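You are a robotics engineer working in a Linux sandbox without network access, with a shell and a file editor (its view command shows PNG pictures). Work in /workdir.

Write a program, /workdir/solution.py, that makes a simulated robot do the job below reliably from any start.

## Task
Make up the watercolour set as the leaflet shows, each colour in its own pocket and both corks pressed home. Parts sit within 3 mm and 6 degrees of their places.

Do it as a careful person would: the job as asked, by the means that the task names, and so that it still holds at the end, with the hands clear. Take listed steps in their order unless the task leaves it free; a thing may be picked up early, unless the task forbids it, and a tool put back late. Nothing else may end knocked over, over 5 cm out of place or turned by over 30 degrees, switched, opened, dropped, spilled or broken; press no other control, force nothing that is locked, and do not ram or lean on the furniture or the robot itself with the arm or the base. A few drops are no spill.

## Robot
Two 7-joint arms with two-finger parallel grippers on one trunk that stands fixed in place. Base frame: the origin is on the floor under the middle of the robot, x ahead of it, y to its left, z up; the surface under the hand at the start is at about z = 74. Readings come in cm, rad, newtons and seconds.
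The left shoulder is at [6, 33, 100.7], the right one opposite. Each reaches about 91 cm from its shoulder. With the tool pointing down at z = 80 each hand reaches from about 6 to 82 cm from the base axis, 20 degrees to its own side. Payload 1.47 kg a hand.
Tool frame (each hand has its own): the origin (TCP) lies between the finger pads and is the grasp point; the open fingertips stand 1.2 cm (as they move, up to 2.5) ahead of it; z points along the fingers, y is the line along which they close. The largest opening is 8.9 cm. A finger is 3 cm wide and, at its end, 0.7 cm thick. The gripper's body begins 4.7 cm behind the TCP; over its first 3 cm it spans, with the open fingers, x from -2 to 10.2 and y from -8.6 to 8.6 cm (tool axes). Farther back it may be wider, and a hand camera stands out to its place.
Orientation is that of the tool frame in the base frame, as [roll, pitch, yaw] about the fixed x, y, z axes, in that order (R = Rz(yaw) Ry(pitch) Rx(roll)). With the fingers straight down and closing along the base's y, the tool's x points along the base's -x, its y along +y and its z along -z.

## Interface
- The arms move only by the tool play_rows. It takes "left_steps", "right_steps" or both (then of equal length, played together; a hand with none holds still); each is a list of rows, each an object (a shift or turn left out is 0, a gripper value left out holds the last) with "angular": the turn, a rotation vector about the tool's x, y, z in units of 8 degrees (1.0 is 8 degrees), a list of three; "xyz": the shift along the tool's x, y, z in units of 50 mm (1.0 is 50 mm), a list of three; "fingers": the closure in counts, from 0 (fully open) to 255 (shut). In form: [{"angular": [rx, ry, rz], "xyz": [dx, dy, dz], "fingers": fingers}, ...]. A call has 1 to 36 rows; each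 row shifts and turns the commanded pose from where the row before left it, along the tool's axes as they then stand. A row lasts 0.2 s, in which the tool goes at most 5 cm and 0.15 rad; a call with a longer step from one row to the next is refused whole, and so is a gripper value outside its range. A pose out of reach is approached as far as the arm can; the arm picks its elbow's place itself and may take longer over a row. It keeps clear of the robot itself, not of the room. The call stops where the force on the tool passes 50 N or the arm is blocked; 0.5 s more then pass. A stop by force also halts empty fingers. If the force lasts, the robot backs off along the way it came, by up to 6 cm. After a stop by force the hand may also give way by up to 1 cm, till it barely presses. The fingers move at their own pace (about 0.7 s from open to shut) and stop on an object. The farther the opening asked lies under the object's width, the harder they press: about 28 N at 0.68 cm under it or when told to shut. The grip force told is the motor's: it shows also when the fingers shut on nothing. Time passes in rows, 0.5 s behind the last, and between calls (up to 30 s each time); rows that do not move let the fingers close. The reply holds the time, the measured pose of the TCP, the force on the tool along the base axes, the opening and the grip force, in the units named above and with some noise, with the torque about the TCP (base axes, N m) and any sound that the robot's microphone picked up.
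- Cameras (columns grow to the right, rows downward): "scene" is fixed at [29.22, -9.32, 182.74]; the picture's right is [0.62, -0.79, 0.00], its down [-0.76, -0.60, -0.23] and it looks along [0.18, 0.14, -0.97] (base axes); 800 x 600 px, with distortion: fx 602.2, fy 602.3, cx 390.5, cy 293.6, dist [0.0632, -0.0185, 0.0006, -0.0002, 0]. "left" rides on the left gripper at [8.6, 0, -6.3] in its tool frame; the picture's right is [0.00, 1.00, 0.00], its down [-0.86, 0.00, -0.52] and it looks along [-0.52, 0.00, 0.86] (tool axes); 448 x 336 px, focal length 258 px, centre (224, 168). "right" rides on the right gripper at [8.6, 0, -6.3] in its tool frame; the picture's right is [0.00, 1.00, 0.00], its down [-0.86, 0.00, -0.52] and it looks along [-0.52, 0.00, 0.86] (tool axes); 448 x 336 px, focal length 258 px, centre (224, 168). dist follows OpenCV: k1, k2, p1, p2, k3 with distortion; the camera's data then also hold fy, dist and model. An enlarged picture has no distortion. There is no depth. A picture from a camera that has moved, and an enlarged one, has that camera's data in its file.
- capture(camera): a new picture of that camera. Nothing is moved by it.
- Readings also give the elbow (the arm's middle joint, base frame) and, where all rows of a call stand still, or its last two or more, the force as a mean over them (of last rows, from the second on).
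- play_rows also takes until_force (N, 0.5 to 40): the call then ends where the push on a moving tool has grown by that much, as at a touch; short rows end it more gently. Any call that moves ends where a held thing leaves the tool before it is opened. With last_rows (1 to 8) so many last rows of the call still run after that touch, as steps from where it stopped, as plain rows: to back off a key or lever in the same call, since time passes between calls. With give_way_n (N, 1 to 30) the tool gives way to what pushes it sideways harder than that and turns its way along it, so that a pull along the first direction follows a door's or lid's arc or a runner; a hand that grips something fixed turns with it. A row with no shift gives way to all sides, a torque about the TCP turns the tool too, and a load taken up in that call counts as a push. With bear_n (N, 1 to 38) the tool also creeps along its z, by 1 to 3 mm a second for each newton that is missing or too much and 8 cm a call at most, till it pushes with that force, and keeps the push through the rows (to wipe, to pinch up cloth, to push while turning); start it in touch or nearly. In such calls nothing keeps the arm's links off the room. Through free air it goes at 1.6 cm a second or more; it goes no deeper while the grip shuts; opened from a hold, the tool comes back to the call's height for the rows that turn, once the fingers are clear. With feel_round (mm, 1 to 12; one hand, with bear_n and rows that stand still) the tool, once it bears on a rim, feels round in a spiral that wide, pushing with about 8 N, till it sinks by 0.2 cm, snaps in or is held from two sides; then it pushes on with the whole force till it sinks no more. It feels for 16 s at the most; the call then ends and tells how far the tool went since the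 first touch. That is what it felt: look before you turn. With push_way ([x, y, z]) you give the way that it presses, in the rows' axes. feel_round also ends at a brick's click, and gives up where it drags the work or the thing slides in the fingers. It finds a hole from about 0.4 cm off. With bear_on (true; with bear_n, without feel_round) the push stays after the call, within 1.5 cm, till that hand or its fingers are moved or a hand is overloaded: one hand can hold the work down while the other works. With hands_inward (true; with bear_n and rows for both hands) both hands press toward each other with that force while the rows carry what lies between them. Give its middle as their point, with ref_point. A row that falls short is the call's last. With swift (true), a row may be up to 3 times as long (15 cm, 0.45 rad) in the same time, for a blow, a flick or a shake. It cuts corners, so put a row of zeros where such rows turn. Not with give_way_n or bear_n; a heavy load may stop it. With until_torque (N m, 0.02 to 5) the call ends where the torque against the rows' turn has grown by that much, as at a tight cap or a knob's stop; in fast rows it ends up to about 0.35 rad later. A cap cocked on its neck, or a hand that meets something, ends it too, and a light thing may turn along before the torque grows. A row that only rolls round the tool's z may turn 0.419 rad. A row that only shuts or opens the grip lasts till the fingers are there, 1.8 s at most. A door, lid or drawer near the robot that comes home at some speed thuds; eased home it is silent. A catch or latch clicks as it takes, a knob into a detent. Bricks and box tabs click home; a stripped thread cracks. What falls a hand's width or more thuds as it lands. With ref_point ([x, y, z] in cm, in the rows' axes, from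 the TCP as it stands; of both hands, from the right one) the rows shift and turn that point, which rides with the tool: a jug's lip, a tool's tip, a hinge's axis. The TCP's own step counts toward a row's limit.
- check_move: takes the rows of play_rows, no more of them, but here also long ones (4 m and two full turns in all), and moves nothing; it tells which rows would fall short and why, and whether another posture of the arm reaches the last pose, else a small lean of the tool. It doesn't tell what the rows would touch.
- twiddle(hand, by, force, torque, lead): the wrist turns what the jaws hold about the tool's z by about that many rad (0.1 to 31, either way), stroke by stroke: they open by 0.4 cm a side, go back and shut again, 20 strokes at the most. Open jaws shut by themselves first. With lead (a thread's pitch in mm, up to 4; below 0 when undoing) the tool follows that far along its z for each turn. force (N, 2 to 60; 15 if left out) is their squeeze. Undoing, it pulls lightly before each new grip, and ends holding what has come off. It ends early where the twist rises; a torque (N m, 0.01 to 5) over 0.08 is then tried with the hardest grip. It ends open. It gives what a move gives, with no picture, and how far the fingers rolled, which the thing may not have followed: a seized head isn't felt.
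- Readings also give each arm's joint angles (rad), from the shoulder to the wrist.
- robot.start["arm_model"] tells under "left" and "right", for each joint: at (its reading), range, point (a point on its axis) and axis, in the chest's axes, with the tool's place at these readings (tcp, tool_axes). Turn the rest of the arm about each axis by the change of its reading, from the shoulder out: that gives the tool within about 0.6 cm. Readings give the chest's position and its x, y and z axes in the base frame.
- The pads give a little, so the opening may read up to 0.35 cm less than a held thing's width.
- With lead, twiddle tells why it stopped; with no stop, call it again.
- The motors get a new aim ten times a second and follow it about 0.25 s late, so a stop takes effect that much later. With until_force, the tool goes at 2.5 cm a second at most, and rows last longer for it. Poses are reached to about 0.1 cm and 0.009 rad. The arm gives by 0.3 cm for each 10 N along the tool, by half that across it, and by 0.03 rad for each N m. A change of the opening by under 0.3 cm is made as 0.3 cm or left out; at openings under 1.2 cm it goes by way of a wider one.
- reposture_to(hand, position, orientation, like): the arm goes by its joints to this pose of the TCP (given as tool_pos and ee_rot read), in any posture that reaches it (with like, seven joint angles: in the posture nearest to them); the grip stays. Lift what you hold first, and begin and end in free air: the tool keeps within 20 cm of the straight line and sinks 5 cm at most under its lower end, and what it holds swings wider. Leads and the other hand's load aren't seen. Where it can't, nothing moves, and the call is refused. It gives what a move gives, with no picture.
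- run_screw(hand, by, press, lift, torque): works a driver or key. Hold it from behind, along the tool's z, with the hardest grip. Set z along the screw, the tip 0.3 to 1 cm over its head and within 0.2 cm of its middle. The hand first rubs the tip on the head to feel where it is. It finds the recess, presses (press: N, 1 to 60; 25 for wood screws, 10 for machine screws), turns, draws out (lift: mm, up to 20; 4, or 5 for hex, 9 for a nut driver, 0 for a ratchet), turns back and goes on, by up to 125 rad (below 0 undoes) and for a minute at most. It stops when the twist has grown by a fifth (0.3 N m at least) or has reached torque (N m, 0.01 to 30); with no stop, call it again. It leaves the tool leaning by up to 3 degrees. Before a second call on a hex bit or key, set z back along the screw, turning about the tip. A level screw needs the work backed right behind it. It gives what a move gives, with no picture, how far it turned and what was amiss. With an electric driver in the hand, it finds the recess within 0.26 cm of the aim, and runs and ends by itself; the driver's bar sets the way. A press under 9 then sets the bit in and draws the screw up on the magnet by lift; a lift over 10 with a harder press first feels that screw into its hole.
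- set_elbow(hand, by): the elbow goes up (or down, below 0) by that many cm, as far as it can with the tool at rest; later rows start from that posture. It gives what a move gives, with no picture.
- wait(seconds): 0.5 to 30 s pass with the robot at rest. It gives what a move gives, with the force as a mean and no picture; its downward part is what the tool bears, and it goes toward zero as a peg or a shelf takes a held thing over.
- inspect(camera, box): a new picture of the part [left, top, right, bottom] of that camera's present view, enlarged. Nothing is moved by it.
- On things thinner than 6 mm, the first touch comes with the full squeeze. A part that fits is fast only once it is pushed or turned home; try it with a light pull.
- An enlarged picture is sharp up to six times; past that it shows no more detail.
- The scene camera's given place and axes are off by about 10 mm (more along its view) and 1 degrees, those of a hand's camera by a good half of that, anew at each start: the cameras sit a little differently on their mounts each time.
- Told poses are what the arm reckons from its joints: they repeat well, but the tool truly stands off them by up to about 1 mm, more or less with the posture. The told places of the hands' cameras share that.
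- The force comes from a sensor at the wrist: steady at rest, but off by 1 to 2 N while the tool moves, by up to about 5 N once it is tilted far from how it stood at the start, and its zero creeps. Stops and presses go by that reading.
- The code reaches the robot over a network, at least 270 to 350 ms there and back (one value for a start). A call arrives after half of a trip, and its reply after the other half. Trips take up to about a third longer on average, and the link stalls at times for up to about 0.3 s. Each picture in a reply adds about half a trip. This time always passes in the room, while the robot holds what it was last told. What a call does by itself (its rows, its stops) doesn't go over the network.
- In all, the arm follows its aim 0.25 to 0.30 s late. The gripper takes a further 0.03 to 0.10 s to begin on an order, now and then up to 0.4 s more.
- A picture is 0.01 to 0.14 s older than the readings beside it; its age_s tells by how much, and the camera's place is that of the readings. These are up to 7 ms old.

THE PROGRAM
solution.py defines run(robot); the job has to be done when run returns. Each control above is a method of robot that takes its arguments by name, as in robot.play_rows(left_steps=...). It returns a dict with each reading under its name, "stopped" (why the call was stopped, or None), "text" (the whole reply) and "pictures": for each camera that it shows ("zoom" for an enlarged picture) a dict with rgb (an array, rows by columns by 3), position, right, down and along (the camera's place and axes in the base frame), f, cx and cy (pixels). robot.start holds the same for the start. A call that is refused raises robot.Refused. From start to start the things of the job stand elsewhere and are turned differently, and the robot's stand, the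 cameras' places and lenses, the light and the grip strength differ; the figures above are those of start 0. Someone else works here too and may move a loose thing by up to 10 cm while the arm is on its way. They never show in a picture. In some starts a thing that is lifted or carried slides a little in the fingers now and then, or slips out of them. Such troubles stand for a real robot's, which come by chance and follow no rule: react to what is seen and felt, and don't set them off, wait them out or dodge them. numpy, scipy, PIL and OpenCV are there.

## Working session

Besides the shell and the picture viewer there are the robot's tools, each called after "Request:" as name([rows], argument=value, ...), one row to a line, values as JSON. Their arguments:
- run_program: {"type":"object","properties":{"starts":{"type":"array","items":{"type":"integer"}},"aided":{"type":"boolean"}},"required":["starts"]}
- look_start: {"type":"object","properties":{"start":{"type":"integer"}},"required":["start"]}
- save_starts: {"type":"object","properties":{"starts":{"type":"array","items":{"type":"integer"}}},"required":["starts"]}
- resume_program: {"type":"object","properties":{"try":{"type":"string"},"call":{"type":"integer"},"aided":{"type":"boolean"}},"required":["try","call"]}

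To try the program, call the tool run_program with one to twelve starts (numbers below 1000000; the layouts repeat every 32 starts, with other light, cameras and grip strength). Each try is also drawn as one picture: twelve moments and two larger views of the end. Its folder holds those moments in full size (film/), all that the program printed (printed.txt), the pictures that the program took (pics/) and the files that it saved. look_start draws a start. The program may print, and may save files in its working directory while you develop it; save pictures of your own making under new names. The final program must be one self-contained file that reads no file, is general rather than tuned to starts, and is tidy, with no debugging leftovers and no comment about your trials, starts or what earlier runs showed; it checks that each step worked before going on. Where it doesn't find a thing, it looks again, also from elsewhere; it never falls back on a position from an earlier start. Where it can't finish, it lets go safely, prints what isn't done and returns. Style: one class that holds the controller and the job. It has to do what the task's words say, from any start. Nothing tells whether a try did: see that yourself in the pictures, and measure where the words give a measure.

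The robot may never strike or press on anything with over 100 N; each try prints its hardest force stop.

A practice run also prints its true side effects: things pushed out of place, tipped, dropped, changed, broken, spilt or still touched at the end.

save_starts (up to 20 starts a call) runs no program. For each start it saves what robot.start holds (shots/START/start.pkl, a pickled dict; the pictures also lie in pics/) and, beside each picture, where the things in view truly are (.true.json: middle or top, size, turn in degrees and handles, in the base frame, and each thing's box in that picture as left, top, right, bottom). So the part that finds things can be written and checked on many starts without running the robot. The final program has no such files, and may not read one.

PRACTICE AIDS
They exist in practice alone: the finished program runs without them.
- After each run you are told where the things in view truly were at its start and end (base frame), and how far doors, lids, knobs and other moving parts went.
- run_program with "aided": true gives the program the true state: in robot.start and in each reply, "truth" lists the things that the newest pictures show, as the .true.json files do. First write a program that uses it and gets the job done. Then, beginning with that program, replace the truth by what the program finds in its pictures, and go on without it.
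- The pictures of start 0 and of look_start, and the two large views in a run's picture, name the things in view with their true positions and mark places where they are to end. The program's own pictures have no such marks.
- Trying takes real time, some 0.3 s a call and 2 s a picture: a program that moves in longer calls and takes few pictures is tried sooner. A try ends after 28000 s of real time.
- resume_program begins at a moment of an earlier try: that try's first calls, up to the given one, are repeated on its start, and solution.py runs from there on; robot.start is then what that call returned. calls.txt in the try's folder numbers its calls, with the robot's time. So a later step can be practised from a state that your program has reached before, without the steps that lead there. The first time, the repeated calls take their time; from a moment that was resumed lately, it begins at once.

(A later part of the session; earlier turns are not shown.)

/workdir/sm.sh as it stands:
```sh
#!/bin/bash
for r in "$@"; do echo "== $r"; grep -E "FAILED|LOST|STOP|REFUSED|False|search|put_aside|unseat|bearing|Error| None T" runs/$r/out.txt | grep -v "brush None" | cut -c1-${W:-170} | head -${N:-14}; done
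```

Request:
run_program(starts=[416,417,418,419,420,421,422,423,424,425,426,427])

```text
start 416: the program ran to its end; ended at 804 s after 369 calls; force stops 0; side effects: none; picture: runs/038_start416/film.png
truly, at the start (base frame, cm): beech paint block middle [50.7, -6.5, 76.1], turned 100.0 degrees; yellow paint pan middle [69.2, 8.4, 74.9], turned -95.0 degrees; orange paint pan middle [68.7, 20.5, 74.9], turned -88.0 degrees; red paint pan middle [48.4, 22.7, 74.9], turned -2.0 degrees; pink paint pan middle [54.9, 38.1, 74.9], turned 128.0 degrees; purple paint pan middle [37.3, 21.3, 74.9], turned 136.0 degrees; blue paint pan middle [35.7, 0.2, 74.9], turned 96.0 degrees; green paint pan middle [57.2, 15.5, 74.9], turned 107.0 degrees; black paint pan middle [63.6, 34.4, 74.9], turned -101.0 degrees; teal water jar middle [64.0, 1.1, 76.0], turned 179.0 degrees; grey water jar middle [40.2, -31.2, 76.0], turned -14.0 degrees; mixing dish middle [42.2, -46.0, 74.9], turned 98.0 degrees; wash brush middle [56.0, -30.9, 80.9], turned -73.0 degrees; cork stopper middle [68.6, -9.8, 75.0], turned 78.0 degrees; cork stopper middle [36.6, -9.6, 75.0], turned 64.0 degrees; drilled brush block middle [56.0, -30.9, 75.5], turned -73.0 degrees
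truly, at the end (base frame, cm): beech paint block middle [50.7, -6.4, 76.1], turned 100.0 degrees; yellow paint pan middle [49.3, -18.4, 76.7], turned -80.0 degrees; orange paint pan middle [48.6, -14.5, 76.7], turned -80.0 degrees; red paint pan middle [48.0, -10.5, 76.7], turned -80.0 degrees; pink paint pan middle [47.3, -6.6, 76.7], turned 100.0 degrees; purple paint pan middle [56.0, -17.3, 76.7], turned 99.0 degrees; blue paint pan middle [55.3, -13.3, 76.7], turned 100.0 degrees; green paint pan middle [54.7, -9.4, 76.7], turned 100.0 degrees; black paint pan middle [54.0, -5.4, 76.7], turned 100.0 degrees; teal water jar middle [46.3, -1.5, 77.8], turned 152.0 degrees; grey water jar middle [45.2, 4.4, 77.8], turned 41.0 degrees; mixing dish middle [53.2, 0.4, 76.7], turned -176.0 degrees; wash brush middle [52.2, 6.4, 82.1], turned -35.0 degrees; cork stopper middle [46.3, -1.5, 80.0], turned 66.0 degrees; cork stopper middle [45.2, 4.4, 80.0], turned 115.0 degrees; drilled brush block middle [56.0, -30.9, 75.5], turned -73.0 degrees
The set is made up.

start 417: the program ran to its end; ended at 604 s after 286 calls; force stops 0; side effects: none; picture: runs/038_start417/film.png
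truly, at the start (base frame, cm): beech paint block middle [72.3, 24.3, 76.1], turned -93.0 degrees; yellow paint pan middle [47.3, 49.2, 74.9], turned 24.0 degrees; orange paint pan middle [42.8, 18.5, 74.9], turned -174.0 degrees; red paint pan middle [57.8, 18.1, 74.9], turned 149.0 degrees; pink paint pan middle [48.0, 38.8, 74.9], turned 112.0 degrees; purple paint pan middle [42.8, -11.3, 74.9], turned -71.0 degrees; blue paint pan middle [44.0, 8.3, 74.9], turned -109.0 degrees; green paint pan middle [41.5, 28.0, 74.9], turned 30.0 degrees; black paint pan middle [49.8, 27.5, 74.9], turned 41.0 degrees; teal water jar middle [50.1, -16.6, 76.0], turned -173.0 degrees; grey water jar middle [71.6, -15.9, 76.0], turned -44.0 degrees; mixing dish middle [48.1, -27.1, 74.9], turned -83.0 degrees; wash brush middle [60.3, -24.3, 80.9], turned -88.0 degrees; cork stopper middle [52.3, 7.4, 75.0], turned -126.0 degrees; cork stopper middle [56.5, -6.8, 75.0], turned -53.0 degrees; drilled brush block middle [60.3, -24.3, 75.5], turned -88.0 degrees
truly, at the end (base frame, cm): beech paint block middle [72.3, 24.3, 76.1], turned -93.0 degrees; yellow paint pan middle [76.3, 35.6, 76.7], turned 87.0 degrees; orange paint pan middle [76.1, 31.7, 76.7], turned -93.0 degrees; red paint pan middle [75.8, 27.7, 76.7], turned 87.0 degrees; pink paint pan middle [75.6, 23.7, 76.7], turned 87.0 degrees; purple paint pan middle [69.5, 36.0, 76.7], turned -93.0 degrees; blue paint pan middle [69.3, 32.0, 76.7], turned 87.0 degrees; green paint pan middle [69.1, 28.0, 76.7], turned -93.0 degrees; black paint pan middle [68.8, 24.0, 76.7], turned -94.0 degrees; teal water jar middle [75.6, 18.5, 77.8], turned -123.0 degrees; grey water jar middle [75.3, 12.5, 77.8], turned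 21.0 degrees; mixing dish middle [68.3, 18.1, 76.7], turned -56.0 degrees; wash brush middle [68.0, 12.1, 82.1], turned -60.0 degrees; cork stopper middle [75.3, 12.5, 80.0], turned -114.0 degrees; cork stopper middle [75.6, 18.5, 80.0], turned -24.0 degrees; drilled brush block middle [60.3, -24.3, 75.5], turned -88.0 degrees
The set is made up.

start 418: the program ran to its end; ended at 584 s after 288 calls; force stops 0; side effects: none; picture: runs/038_start418/film.png
truly, at the start (base frame, cm): beech paint block middle [57.4, 4.3, 76.1], turned -176.0 degrees; yellow paint pan middle [45.4, 34.6, 74.9], turned -104.0 degrees; orange paint pan middle [63.8, 18.1, 74.9], turned -67.0 degrees; red paint pan middle [63.5, 30.2, 74.9], turned 151.0 degrees; pink paint pan middle [46.5, 21.3, 74.9], turned 9.0 degrees; purple paint pan middle [49.2, -9.5, 74.9], turned 57.0 degrees; blue paint pan middle [60.3, 37.8, 74.9], turned 113.0 degrees; green paint pan middle [40.9, 18.6, 74.9], turned 28.0 degrees; black paint pan middle [46.6, 48.4, 74.9], turned 173.0 degrees; teal water jar middle [52.5, -16.6, 76.0], turned 16.0 degrees; grey water jar middle [40.9, -15.2, 76.0], turned -135.0 degrees; mixing dish middle [61.7, -9.2, 74.9], turned -80.0 degrees; wash brush middle [61.0, -22.5, 80.9], turned -122.0 degrees; cork stopper middle [47.9, -45.4, 75.0], turned 131.0 degrees; cork stopper middle [70.0, -42.1, 75.0], turned -157.0 degrees; drilled brush block middle [61.0, -22.5, 75.5], turned -122.0 degrees
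truly, at the end (base frame, cm): beech paint block middle [57.4, 4.3, 76.1], turned -176.0 degrees; yellow paint pan middle [69.2, 1.8, 76.7], turned -176.0 degrees; orange paint pan middle [65.2, 1.5, 76.7], turned 4.0 degrees; red paint pan middle [61.2, 1.2, 76.7], turned -176.0 degrees; pink paint pan middle [57.2, 0.9, 76.7], turned 4.0 degrees; purple paint pan middle [68.7, 8.5, 76.7], turned 4.0 degrees; blue paint pan middle [64.7, 8.2, 76.7], turned -176.0 degrees; green paint pan middle [60.7, 8.0, 76.7], turned 4.0 degrees; black paint pan middle [56.7, 7.7, 76.7], turned -176.0 degrees; teal water jar middle [52.1, 0.4, 77.8], turned 30.0 degrees; grey water jar middle [46.1, -0.1, 77.8], turned -123.0 degrees; mixing dish middle [50.8, 7.5, 76.7], turned -45.0 degrees; wash brush middle [44.8, 7.0, 82.1], turned -88.0 degrees; cork stopper middle [46.1, -0.1, 80.0], turned -173.0 degrees; cork stopper middle [52.1, 0.4, 80.0], turned -114.0 degrees; drilled brush block middle [61.0, -22.5, 75.5], turned -122.0 degrees
The set is made up.

start 419: the program ran to its end; ended at 507 s after 267 calls; force stops 0; side effects: none; picture: runs/038_start419/film.png
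truly, at the start (base frame, cm): beech paint block middle [46.9, -7.3, 76.1], turned -94.0 degrees; yellow paint pan middle [58.1, 39.5, 74.9], turned -65.0 degrees; orange paint pan middle [62.3, 2.2, 74.9], turned 164.0 degrees; red paint pan middle [60.5, 18.0, 74.9], turned 165.0 degrees; pink paint pan middle [42.5, 16.7, 74.9], turned -26.0 degrees; purple paint pan middle [74.0, 22.1, 74.9], turned -54.0 degrees; blue paint pan middle [54.8, 18.1, 74.9], turned -80.0 degrees; green paint pan middle [73.5, 5.3, 74.9], turned 135.0 degrees; black paint pan middle [47.9, 26.7, 74.9], turned 34.0 degrees; teal water jar middle [52.0, -46.8, 76.0], turned 17.0 degrees; grey water jar middle [75.0, -13.6, 76.0], turned 141.0 degrees; mixing dish middle [71.9, -44.8, 74.9], turned -166.0 degrees; wash brush middle [68.9, -28.8, 80.9], turned -86.0 degrees; cork stopper middle [45.2, -27.4, 75.0], turned 79.0 degrees; cork stopper middle [54.8, -29.8, 75.0], turned 45.0 degrees; drilled brush block middle [68.9, -28.8, 75.5], turned -86.0 degrees
truly, at the end (base frame, cm): beech paint block middle [46.9, -7.3, 76.1], turned -94.0 degrees; yellow paint pan middle [51.1, 4.0, 76.7], turned -94.0 degrees; orange paint pan middle [50.8, 0.1, 76.7], turned 86.0 degrees; red paint pan middle [50.5, -3.9, 76.7], turned 86.0 degrees; pink paint pan middle [50.2, -8.0, 76.7], turned -94.0 degrees; purple paint pan middle [44.3, 4.6, 76.7], turned -94.0 degrees; blue paint pan middle [44.0, 0.6, 76.7], turned -94.0 degrees; green paint pan middle [43.7, -3.4, 76.7], turned 86.0 degrees; black paint pan middle [43.4, -7.4, 76.7], turned -94.0 degrees; teal water jar middle [50.1, -13.1, 77.8], turned 92.0 degrees; grey water jar middle [49.7, -19.1, 77.8], turned 173.0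 degrees; mixing dish middle [42.8, -13.5, 76.7], turned -113.0 degrees; wash brush middle [42.3, -19.5, 82.1], turned -70.0 degrees; cork stopper middle [49.7, -19.1, 80.0], turned 73.0 degrees; cork stopper middle [50.1, -13.1, 80.0], turned 66.0 degrees; drilled brush block middle [68.9, -28.8, 75.5], turned -86.0 degrees
The set is made up.

start 420: the program ran to its end; ended at 636 s after 314 calls; force stops 0; side effects: none; picture: runs/038_start420/film.png
truly, at the start (base frame, cm): beech paint block middle [64.4, -7.2, 76.1], turned -177.0 degrees; yellow paint pan middle [74.9, 22.5, 74.9], turned 88.0 degrees; orange paint pan middle [61.9, 21.5, 74.9], turned 95.0 degrees; red paint pan middle [71.1, 4.7, 74.9], turned 64.0 degrees; pink paint pan middle [78.9, 38.3, 74.9], turned 57.0 degrees; purple paint pan middle [43.9, 12.6, 74.9], turned 84.0 degrees; blue paint pan middle [43.3, -7.6, 74.9], turned 18.0 degrees; green paint pan middle [61.2, 31.7, 74.9], turned -150.0 degrees; black paint pan middle [55.7, 9.0, 74.9], turned -57.0 degrees; teal water jar middle [46.1, -34.8, 76.0], turned -37.0 degrees; grey water jar middle [74.5, -32.2, 76.0], turned -117.0 degrees; mixing dish middle [48.9, -52.1, 74.9], turned 120.0 degrees; wash brush middle [65.3, -25.3, 80.9], turned -106.0 degrees; cork stopper middle [54.6, -30.8, 75.0], turned 0.0 degrees; cork stopper middle [72.3, -40.7, 75.0], turned -92.0 degrees; drilled brush block middle [65.3, -25.3, 75.5], turned -106.0 degrees
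truly, at the end (base frame, cm): beech paint block middle [64.4, -7.2, 76.1], turned -177.0 degrees; yellow paint pan middle [76.2, -10.0, 76.7], turned 3.0 degrees; orange paint pan middle [72.2, -10.1, 76.7], turned -176.0 degrees; red paint pan middle [68.2, -10.4, 76.7], turned 3.0 degrees; pink paint pan middle [64.2, -10.5, 76.7], turned 3.0 degrees; purple paint pan middle [75.8, -3.2, 76.7], turned 3.0 degrees; blue paint pan middle [71.8, -3.4, 76.7], turned 3.0 degrees; green paint pan middle [67.9, -3.5, 76.7], turned -177.0 degrees; black paint pan middle [63.8, -3.8, 76.7], turned 3.0 degrees; teal water jar middle [59.1, -11.1, 77.8], turned -12.0 degrees; grey water jar middle [53.1, -11.4, 77.8], turned -93.0 degrees; mixing dish middle [57.8, -3.9, 76.7], turned -156.0 degrees; wash brush middle [51.8, -4.3, 82.1], turned -82.0 degrees; cork stopper middle [53.1, -11.4, 80.0], turned 27.0 degrees; cork stopper middle [59.1, -11.1, 80.0], turned -59.0 degrees; drilled brush block middle [65.3, -25.2, 75.5], turned -106.0 degrees
The set is made up.

start 421: the program ran to its end; ended at 581 s after 295 calls; force stops 0; side effects: none; picture: runs/038_start421/film.png
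truly, at the start (base frame, cm): beech paint block middle [57.9, -7.5, 76.1], turned 87.0 degrees; yellow paint pan middle [44.5, -10.4, 74.9], turned -54.0 degrees; orange paint pan middle [37.6, 4.3, 74.9], turned -162.0 degrees; red paint pan middle [54.0, 13.0, 74.9], turned 46.0 degrees; pink paint pan middle [44.4, 1.1, 74.9], turned -78.0 degrees; purple paint pan middle [47.5, 29.9, 74.9], turned -75.0 degrees; blue paint pan middle [68.9, 26.9, 74.9], turned 110.0 degrees; green paint pan middle [44.1, 16.0, 74.9], turned 177.0 degrees; black paint pan middle [37.3, -6.7, 74.9], turned 104.0 degrees; teal water jar middle [49.4, -43.0, 76.0], turned -89.0 degrees; grey water jar middle [44.9, -56.7, 76.0], turned -67.0 degrees; mixing dish middle [44.2, -28.0, 74.9], turned -2.0 degrees; wash brush middle [61.4, -39.8, 80.9], turned -80.0 degrees; cork stopper middle [58.8, -31.6, 75.0], turned 142.0 degrees; cork stopper middle [37.5, -14.2, 75.0], turned 153.0 degrees; drilled brush block middle [61.4, -39.8, 75.5], turned -80.0 degrees
truly, at the end (base frame, cm): beech paint block middle [57.9, -7.5, 76.1], turned 87.0 degrees; yellow paint pan middle [53.8, -18.9, 76.7], turned -93.0 degrees; orange paint pan middle [54.0, -15.0, 76.7], turned -93.0 degrees; red paint pan middle [54.2, -11.0, 76.7], turned 87.0 degrees; pink paint pan middle [54.5, -7.0, 76.7], turned -93.0 degrees; purple paint pan middle [60.6, -19.3, 76.7], turned -93.0 degrees; blue paint pan middle [60.8, -15.3, 76.7], turned 87.0 degrees; green paint pan middle [61.1, -11.3, 76.7], turned 87.0 degrees; black paint pan middle [61.3, -7.3, 76.7], turned 87.0 degrees; teal water jar middle [54.6, -1.7, 77.8], turned -25.0 degrees; grey water jar middle [55.0, 4.3, 77.8], turned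 17.0 degrees; mixing dish middle [61.8, -1.4, 76.7], turned 35.0 degrees; wash brush middle [62.2, 4.7, 82.1], turned -40.0 degrees; cork stopper middle [54.6, -1.7, 80.0], turned -157.0 degrees; cork stopper middle [55.0, 4.3, 80.0], turned 157.0 degrees; drilled brush block middle [61.4, -39.8, 75.5], turned -80.0 degrees
The set is made up.

start 422: the program ran to its end; ended at 576 s after 285 calls; force stops 0; side effects: none; picture: runs/038_start422/film.png
truly, at the start (base frame, cm): beech paint block middle [50.6, -11.3, 76.1], turned 140.0 degrees; yellow paint pan middle [46.9, 12.1, 74.9], turned -60.0 degrees; orange paint pan middle [70.4, 2.5, 74.9], turned -177.0 degrees; red paint pan middle [38.4, 25.1, 74.9], turned -136.0 degrees; pink paint pan middle [46.4, 26.3, 74.9], turned 52.0 degrees; purple paint pan middle [70.3, 14.7, 74.9], turned -29.0 degrees; blue paint pan middle [55.1, 12.5, 74.9], turned -34.0 degrees; green paint pan middle [60.3, 29.5, 74.9], turned 80.0 degrees; black paint pan middle [59.9, 23.4, 74.9], turned -42.0 degrees; teal water jar middle [42.8, -30.3, 76.0], turned -13.0 degrees; grey water jar middle [78.7, -40.9, 76.0], turned -46.0 degrees; mixing dish middle [41.5, -53.2, 74.9], turned -112.0 degrees; wash brush middle [54.9, -36.8, 80.9], turned -98.0 degrees; cork stopper middle [61.9, -33.7, 75.0], turned 81.0 degrees; cork stopper middle [44.1, -42.2, 75.0], turned -127.0 degrees; drilled brush block middle [54.9, -36.8, 75.5], turned -98.0 degrees
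truly, at the end (base frame, cm): beech paint block middle [50.6, -11.3, 76.1], turned 140.0 degrees; yellow paint pan middle [57.2, -21.4, 76.7], turned -40.0 degrees; orange paint pan middle [54.2, -18.8, 76.7], turned 140.0 degrees; red paint pan middle [51.1, -16.2, 76.7], turned 140.0 degrees; pink paint pan middle [48.0, -13.6, 76.7], turned -40.0 degrees; blue paint pan middle [58.6, -13.6, 76.7], turned -40.0 degrees; green paint pan middle [55.5, -11.0, 76.7], turned -41.0 degrees; black paint pan middle [52.5, -8.4, 76.7], turned -40.0 degrees; teal water jar middle [44.0, -10.4, 77.8], turned -3.0 degrees; grey water jar middle [39.4, -6.5, 77.8], turned -32.0 degrees; mixing dish middle [48.0, -4.4, 76.7], turned -77.0 degrees; wash brush middle [43.4, -0.5, 82.1], turned -52.0 degrees; cork stopper middle [44.0, -10.4, 80.0], turned 80.0 degrees; cork stopper middle [39.4, -6.5, 80.0], turned -75.0 degrees; drilled brush block middle [54.9, -36.8, 75.5], turned -98.0 degrees
The set is made up.

start 423: the program ran to its end; ended at 620 s after 295 calls; force stops 0; side effects: none; picture: runs/038_start423/film.png
truly, at the start (base frame, cm): beech paint block middle [57.5, -7.2, 76.1], turned 87.0 degrees; yellow paint pan middle [75.5, 13.8, 74.9], turned 29.0 degrees; orange paint pan middle [38.3, 2.8, 74.9], turned -28.0 degrees; red paint pan middle [63.4, 30.6, 74.9], turned 175.0 degrees; pink paint pan middle [40.9, 15.4, 74.9], turned -169.0 degrees; purple paint pan middle [47.4, 16.5, 74.9], turned -72.0 degrees; blue paint pan middle [44.2, -3.0, 74.9], turned -5.0 degrees; green paint pan middle [53.7, 24.8, 74.9], turned 86.0 degrees; black paint pan middle [57.6, 17.2, 74.9], turned -1.0 degrees; teal water jar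 middle [70.8, -12.7, 76.0], turned 96.0 degrees; grey water jar middle [37.9, -33.4, 76.0], turned -24.0 degrees; mixing dish middle [63.5, -48.3, 74.9], turned -100.0 degrees; wash brush middle [58.0, -33.2, 80.9], turned -75.0 degrees; cork stopper middle [47.8, -27.3, 75.0], turned 61.0 degrees; cork stopper middle [72.4, -34.4, 75.0], turned 116.0 degrees; drilled brush block middle [58.0, -33.2, 75.5], turned -75.0 degrees
truly, at the end (base frame, cm): beech paint block middle [57.5, -7.2, 76.1], turned 87.0 degrees; yellow paint pan middle [53.4, -18.6, 76.7], turned 87.0 degrees; orange paint pan middle [53.6, -14.5, 76.7], turned -93.0 degrees; red paint pan middle [53.9, -10.5, 76.7], turned 87.0 degrees; pink paint pan middle [54.1, -6.5, 76.7], turned 87.0 degrees; purple paint pan middle [60.2, -18.9, 76.7], turned -93.0 degrees; blue paint pan middle [60.5, -14.9, 76.7], turned 87.0 degrees; green paint pan middle [60.7, -11.0, 76.7], turned 86.0 degrees; black paint pan middle [60.9, -7.0, 76.7], turned -93.0 degrees; teal water jar middle [54.3, -1.3, 77.8], turned 127.0 degrees; grey water jar middle [54.6, 4.7, 77.8], turned 30.0 degrees; mixing dish middle [61.4, -1.0, 76.7], turned -40.0 degrees; wash brush middle [61.8, 5.0, 82.1], turned -41.0 degrees; cork stopper middle [54.6, 4.7, 80.0], turned 90.0 degrees; cork stopper middle [54.3, -1.3, 80.0], turned 150.0 degrees; drilled brush block middle [58.0, -33.2, 75.5], turned -75.0 degrees
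The set is made up.

start 424: the program ran to its end; ended at 624 s after 310 calls; force stops 0; side effects: none; picture: runs/038_start424/film.png
truly, at the start (base frame, cm): beech paint block middle [59.7, -1.7, 76.1], turned -178.0 degrees; yellow paint pan middle [43.3, 12.2, 74.9], turned 52.0 degrees; orange paint pan middle [45.3, 24.2, 74.9], turned -59.0 degrees; red paint pan middle [64.3, 13.2, 74.9], turned -25.0 degrees; pink paint pan middle [48.9, 55.1, 74.9], turned 73.0 degrees; purple paint pan middle [54.5, 26.1, 74.9], turned -138.0 degrees; blue paint pan middle [50.2, 15.4, 74.9], turned 85.0 degrees; green paint pan middle [59.5, 49.9, 74.9], turned -115.0 degrees; black paint pan middle [60.4, 26.9, 74.9], turned -87.0 degrees; teal water jar middle [57.5, -35.6, 76.0], turned -123.0 degrees; grey water jar middle [90.8, -11.6, 76.0], turned 26.0 degrees; mixing dish middle [53.9, -25.0, 74.9], turned -26.0 degrees; wash brush middle [66.8, -15.6, 80.9], turned -66.0 degrees; cork stopper middle [67.4, -29.3, 75.0], turned -114.0 degrees; cork stopper middle [43.1, -19.4, 75.0], turned -108.0 degrees; drilled brush block middle [66.8, -15.6, 75.5], turned -66.0 degrees
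truly, at the end (base frame, cm): beech paint block middle [59.7, -1.7, 76.1], turned -178.0 degrees; yellow paint pan middle [71.4, -4.6, 76.7], turned 2.0 degrees; orange paint pan middle [67.4, -4.8, 76.7], turned -178.0 degrees; red paint pan middle [63.4, -4.9, 76.7], turned 2.0 degrees; pink paint pan middle [59.4, -5.1, 76.7], turned 3.0 degrees; purple paint pan middle [71.1, 2.2, 76.7], turned -178.0 degrees; blue paint pan middle [67.1, 2.1, 76.7], turned -177.0 degrees; green paint pan middle [63.1, 1.9, 76.7], turned -178.0 degrees; black paint pan middle [59.1, 1.7, 76.7], turned 3.0 degrees; teal water jar middle [54.3, -5.6, 77.8], turned -91.0 degrees; grey water jar middle [48.3, -5.7, 77.8], turned 10.0 degrees; mixing dish middle [53.2, 1.6, 76.7], turned 16.0 degrees; wash brush middle [47.2, 1.3, 82.1], turned -43.0 degrees; cork stopper middle [48.3, -5.7, 80.0], turned -85.0 degrees; cork stopper middle [54.3, -5.6, 80.0], turned -96.0 degrees
The set is made up.

start 425: the program ran to its end; ended at 638 s after 297 calls; force stops 0; side effects: none; picture: runs/038_start425/film.png
truly, at the start (base frame, cm): beech paint block middle [68.0, 2.8, 76.1], turned 88.0 degrees; yellow paint pan middle [55.9, -2.1, 74.9], turned 8.0 degrees; orange paint pan middle [39.2, 5.7, 74.9], turned -107.0 degrees; red paint pan middle [60.0, 34.2, 74.9], turned -78.0 degrees; pink paint pan middle [45.4, 34.8, 74.9], turned -98.0 degrees; purple paint pan middle [54.3, 3.6, 74.9], turned -71.0 degrees; blue paint pan middle [46.4, 24.7, 74.9], turned -152.0 degrees; green paint pan middle [45.4, 10.9, 74.9], turned -94.0 degrees; black paint pan middle [47.1, 42.8, 74.9], turned 14.0 degrees; teal water jar middle [56.7, -38.7,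 76.0], turned -132.0 degrees; grey water jar middle [43.2, -48.7, 76.0], turned -99.0 degrees; mixing dish middle [60.3, -24.2, 74.9], turned -20.0 degrees; wash brush middle [72.8, -25.2, 80.9], turned -120.0 degrees; cork stopper middle [51.4, -11.9, 75.0], turned -150.0 degrees; cork stopper middle [40.1, -12.7, 75.0], turned 85.0 degrees; drilled brush block middle [72.8, -25.2, 75.5], turned -120.0 degrees
truly, at the end (base frame, cm): beech paint block middle [68.0, 2.8, 76.1], turned 88.0 degrees; yellow paint pan middle [64.1, -8.7, 76.7], turned -92.0 degrees; orange paint pan middle [64.3, -4.7, 76.7], turned -92.0 degrees; red paint pan middle [64.4, -0.6, 76.7], turned -92.0 degrees; pink paint pan middle [64.5, 3.3, 76.7], turned -92.0 degrees; purple paint pan middle [70.9, -8.9, 76.7], turned -92.0 degrees; blue paint pan middle [71.0, -4.9, 76.7], turned -92.0 degrees; green paint pan middle [71.2, -1.0, 76.7], turned -92.0 degrees; black paint pan middle [71.3, 3.1, 76.7], turned -92.0 degrees; teal water jar middle [64.6, 8.5, 77.8], turned -74.0 degrees; grey water jar middle [64.8, 14.5, 77.8], turned -22.0 degrees; mixing dish middle [71.7, 9.1, 76.7], turned 21.0 degrees; wash brush middle [72.0, 15.1, 82.1], turned -91.0 degrees; cork stopper middle [64.6, 8.5, 80.0], turned -138.0 degrees; cork stopper middle [64.8, 14.5, 80.0], turned 134.0 degrees
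The set is made up.

start 426: the program ran to its end; ended at 538 s after 269 calls; force stops 0; side effects: none; picture: runs/038_start426/film.png
truly, at the start (base frame, cm): beech paint block middle [54.8, -11.9, 76.1], turned -86.0 degrees; yellow paint pan middle [37.6, 25.0, 74.9], turned -174.0 degrees; orange paint pan middle [41.0, 9.2, 74.9], turned -62.0 degrees; red paint pan middle [47.3, 25.9, 74.9], turned 43.0 degrees; pink paint pan middle [39.0, -4.1, 74.9], turned 31.0 degrees; purple paint pan middle [50.2, 36.8, 74.9], turned -156.0 degrees; blue paint pan middle [63.1, 27.2, 74.9], turned 106.0 degrees; green paint pan middle [72.5, 22.7, 74.9], turned -53.0 degrees; black paint pan middle [61.5, 15.0, 74.9], turned 74.0 degrees; teal water jar middle [73.1, -17.8, 76.0], turned -50.0 degrees; grey water jar middle [49.8, -39.7, 76.0], turned 152.0 degrees; mixing dish middle [79.1, -33.6, 74.9], turned 122.0 degrees; wash brush middle [60.2, -35.3, 80.9], turned -78.0 degrees; cork stopper middle [46.8, -48.5, 75.0], turned 177.0 degrees; cork stopper middle [41.9, -17.1, 75.0], turned -151.0 degrees; drilled brush block middle [60.2, -35.3, 75.5], turned -78.0 degrees
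truly, at the end (base frame, cm): beech paint block middle [54.9, -11.9, 76.1], turned -85.0 degrees; yellow paint pan middle [57.3, 0.0, 76.7], turned 95.0 degrees; orange paint pan middle [57.6, -4.0, 76.7], turned -85.0 degrees; red paint pan middle [57.9, -8.0, 76.7], turned -85.0 degrees; pink paint pan middle [58.2, -12.0, 76.7], turned -86.0 degrees; purple paint pan middle [50.5, -0.5, 76.7], turned 95.0 degrees; blue paint pan middle [50.8, -4.5, 76.7], turned 95.0 degrees; green paint pan middle [51.1, -8.5, 76.7], turned -86.0 degrees; black paint pan middle [51.5, -12.5, 76.7], turned -86.0 degrees; teal water jar middle [58.9, -17.1, 77.8], turned -106.0 degrees; grey water jar middle [59.4, -23.1, 77.8], turned -143.0 degrees; mixing dish middle [51.7, -18.5, 76.7], turned -175.0 degrees; wash brush middle [52.2, -24.5, 82.1], turned -66.0 degrees; cork stopper middle [59.4, -23.1, 80.0], turned -152.0 degrees; cork stopper middle [58.9, -17.1, 80.0], turned -163.0 degrees; drilled brush block middle [60.2, -35.3, 75.5], turned -78.0 degrees
The set is made up.

start 427: the program ran to its end; ended at 588 s after 290 calls; force stops 0; side effects: none; picture: runs/038_start427/film.png
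truly, at the start (base frame, cm): beech paint block middle [67.7, -6.5, 76.1], turned -94.0 degrees; yellow paint pan middle [65.1, 39.3, 74.9], turned -82.0 degrees; orange paint pan middle [69.5, 31.5, 74.9], turned -116.0 degrees; red paint pan middle [55.9, -17.8, 74.9], turned -109.0 degrees; pink paint pan middle [61.5, 18.9, 74.9], turned -65.0 degrees; purple paint pan middle [61.3, 32.3, 74.9], turned 161.0 degrees; blue paint pan middle [64.6, 12.1, 74.9], turned 81.0 degrees; green paint pan middle [54.0, 9.7, 74.9], turned 30.0 degrees; black paint pan middle [58.6, 43.7, 74.9], turned -57.0 degrees; teal water jar middle [58.9, -36.5, 76.0], turned 93.0 degrees; grey water jar middle [55.0, -6.3, 76.0], turned -16.0 degrees; mixing dish middle [56.3, -47.2, 74.9], turned -159.0 degrees; wash brush middle [78.1, -33.2, 80.9], turned -104.0 degrees; cork stopper middle [48.2, 7.5, 75.0], turned 163.0 degrees; cork stopper middle [83.0, -16.6, 75.0], turned 151.0 degrees; drilled brush block middle [78.1, -33.2, 75.5], turned -104.0 degrees
truly, at the end (base frame, cm): beech paint block middle [67.8, -6.5, 76.1], turned -94.0 degrees; yellow paint pan middle [71.9, 4.8, 76.7], turned -94.0 degrees; orange paint pan middle [71.6, 0.9, 76.7], turned -94.0 degrees; red paint pan middle [71.3, -3.2, 76.7], turned -94.0 degrees; pink paint pan middle [71.1, -7.2, 76.7], turned -94.0 degrees; purple paint pan middle [65.1, 5.3, 76.7], turned 86.0 degrees; blue paint pan middle [64.8, 1.3, 76.7], turned 86.0 degrees; green paint pan middle [64.6, -2.8, 76.7], turned -94.0 degrees; black paint pan middle [64.3, -6.7, 76.7], turned -94.0 degrees; teal water jar middle [71.0, -12.3, 77.8], turned 145.0 degrees; grey water jar middle [70.6, -18.3, 77.8], turned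 -2.0 degrees; mixing dish middle [63.7, -12.7, 76.7], turned -94.0 degrees; wash brush middle [63.3, -18.7, 82.1], turned -90.0 degrees; cork stopper middle [71.0, -12.3, 80.0], turned 138.0 degrees; cork stopper middle [70.6, -18.3, 80.0], turned 150.0 degrees
The set is made up.
```

```bash
cd /workdir && ls && ls runs | tail -30 && ./sm.sh 038_start416 038_start417 038_start418 038_start419 038_start420 038_start421 038_start422 038_start423 038_start424 038_start425 038_start426 038_start427 2>&1 | head -120
```

```text
__pycache__
base.py
build.sh
cal0.pkl
ck.py
ck.sh
cock.py
dev.py
drag.py
drop.py
ds.sh
e1.py
e2.py
e3.py
e4.py
e5.py
e50.py
e51.py
e52.py
e53.py
e54.py
e55.py
e56.py
e57.py
e6.py
ed.py
ef.py
final.py
harness.py
lib0.py
pics
rows.pkl
runs
shots
sm.sh
solution.py
src
src_v012
src_v020
src_v029
src_v032
start0
t1.py
t10.py
t11.py
t12.py
t13.py
t14.py
t15.py
t16.py
t17.py
t18.py
t19.py
t2.py
t20.py
t21.py
t22.py
t23.py
t24.py
t25.py
t26.py
t27.py
t28.py
t29.py
t3.py
t30.py
t31.py
t32.py
t33.py
t34.py
t35.py
t36.py
t37.py
t38.py
t39.py
t4.py
t40.py
t41.py
t42.py
t43.py
t44.py
t45.py
t46.py
t47.py
t48.py
t49.py
t5.py
t50.py
t51.py
t52.py
t53.py
t54.py
t55.py
t56.py
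t57.py
t58.py
t59.py
t6.py
t60.py
t61.py
t62.py
t63.py
t64.py
t65.py
t66.py
t67.py
t68.py
t7.py
t70.py
t71.py
t72.py
t73.py
t74.py
t75.py
t76.py
t77.py
t78.py
t79.py
t8.py
t80.py
t9.py
033_start414
034_start412
035_start1080
035_start135
035_start221
035_start412
036_start1045
036_start1080
036_start135
036_start295
036_start301
036_start412
037_start1045
037_start1090
037_start137
037_start148
037_start295
037_start412
038_start416
038_start417
038_start418
038_start419
038_start420
038_start421
038_start422
038_start423
038_start424
038_start425
038_start426
038_start427
== 038_start416
[63 149s]   search grey jar False
[366 796s] is_seated orange pan False
[366 796s] is_seated yellow pan False
== 038_start417
[201 411s]     holding LOST 4.08
[201 411s]   take first cork False 4.08
[201 411s] pick first cork False 4.08 None
== 038_start418
[170 342s]     STOP play_rows stopped in row 3 (left hand): the held thing left the tool; the commanded pose is now the measured one
[171 343s]     holding LOST 4.65
[171 343s]   take teal jar False 4.65
[171 343s] pick teal jar False 4.65 None
[283 572s] is_seated purple pan False
== 038_start419
[167 328s] pick teal jar False 5.20 None
== 038_start420
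[61 140s]   search dish True
[309 625s] is_seated purple pan False
[309 625s] is_seated yellow pan False
[309 625s] is_seated blue pan False
== 038_start421
[61 143s]   search grey jar True
[191 380s]   search teal jar True
[191 380s] pick teal jar False 8.88 None
[290 570s] is_seated yellow pan False
== 038_start422
[61 146s]   search dish True
== 038_start423
[61 147s]   search grey jar True
[290 607s] is_seated yellow pan False
[290 607s] is_seated orange pan False
== 038_start424
[46 108s]   search pink pan True
[265 534s]     STOP play_rows stopped in row 3 (right hand): the held thing left the tool; the commanded pose is now the measured one
[266 535s]     holding LOST 6.05
[266 535s]   take dish False 6.05
[266 535s] pick dish False 6.05 None
[307 617s] is_seated purple pan False
== 038_start425
[59 140s]   search grey jar True
[111 250s]   search pink pan True
[111 250s] pick pink pan False 8.88 None
== 038_start426
== 038_start427
[203 402s]     holding LOST 4.01
[204 403s]   take first cork False 4.01
[204 403s] pick first cork False 4.01 None
```

```bash
cd /workdir && cat build.sh sm.sh t62.py t68.py && wc -l src/*.py && ls runs/038_start422 runs/038_start422/pics | tail -30
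```

```text
#!/bin/bash
cd /workdir; cat src/*.py > final.py
if [ "$1" = final ]; then cp final.py solution.py; else cat final.py harness.py $1 > solution.py; fi
python3 -m py_compile solution.py
#!/bin/bash
for r in "$@"; do echo "== $r"; grep -E "FAILED|LOST|STOP|REFUSED|False|search|put_aside|unseat|bearing|Error| None T" runs/$r/out.txt | grep -v "brush None" | cut -c1-${W:-170} | head -${N:-14}; done
import sys,glob,re
for d in sorted(glob.glob(f'runs/{sys.argv[1]}_*')):
    L=[l.split() for l in open(d+'/calls.txt')]
    s=''.join({'play_rows':'.','capture':'C','inspect':'I','reposture_to':'R'}.get(l[3],'?') for l in L if len(l)>3)
    i=s.index('C....',20)
    print(d[5:],'survey',s[:i].count('C'),'inspects',s.count('I'))
    for m in re.finditer(r'I',s): pass
    pos=[i]+[m.start() for m in re.finditer('I',s)]+[len(s)]
    for k,(a,b) in enumerate(zip(pos,pos[1:])):
        seg=s[a:b]
        if seg.count('C')!=(3 if k else 1) and b<len(s) or (b==len(s) and seg.count('C')>4): print('   ',k,a+1,seg)
import sys,glob,re,cv2,numpy as np
"for each grip followed by a search: the picture before the grip and the one before the next grip"
ims=[]
for run in sys.argv[1:]:
    d='runs/'+run;L=[l.split() for l in open(d+'/calls.txt')]
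    s=''.join({'play_rows':'.','capture':'C','inspect':'I','reposture_to':'R'}.get(l[3],'?') for l in L if len(l)>3)
    pics=sorted(f for f in glob.glob(d+'/pics/*.png') if '/000_' not in f);idx=[i for i,c in enumerate(s) if c in 'CI'];assert len(pics)==len(idx)
    for m in re.finditer(r'C(\.{6,8})C((\.{1,2}C){3,})',s):
        row=[pics[idx.index(m.start())],pics[idx.index(m.end(1))],pics[idx.index(m.end()-1)]];print(run,m.start()+1,len(m[1]))
        r=[cv2.resize(cv2.imread(f),(300,225)) for f in row];cv2.putText(r[0],f'{run[4:]} {m.start()+1} n{len(m[1])}',(3,16),0,.55,(0,255,255),2);ims.append(np.hstack(r))
ims+=[0*ims[0]]*(len(ims)%2)
cv2.imwrite('/tmp/s.png',np.vstack([np.hstack(ims[i:i+2]) for i in range(0,len(ims),2)]))
    88 src/10_head.py
    26 src/20_init.py
   133 src/30_geom.py
   196 src/40_motion.py
   171 src/50_vision.py
   277 src/60_find.py
   190 src/70_plan.py
   267 src/75_fallen.py
   555 src/80_job.py
     4 src/90_run.py
  1907 total
272_right.json
272_right.png
274_right.json
274_right.png
281_zoom.json
281_zoom.png
282_right.json
282_right.png
292_right.json
292_right.png
295_right.json
295_right.png
301_zoom.json
301_zoom.png
302_right.json
302_right.png
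305_zoom.json
305_zoom.png
308_right.json
308_right.png
311_right.json
311_right.png
317_zoom.json
317_zoom.png
318_right.json
318_right.png
323_right.json
323_right.png
326_right.json
326_right.png
```

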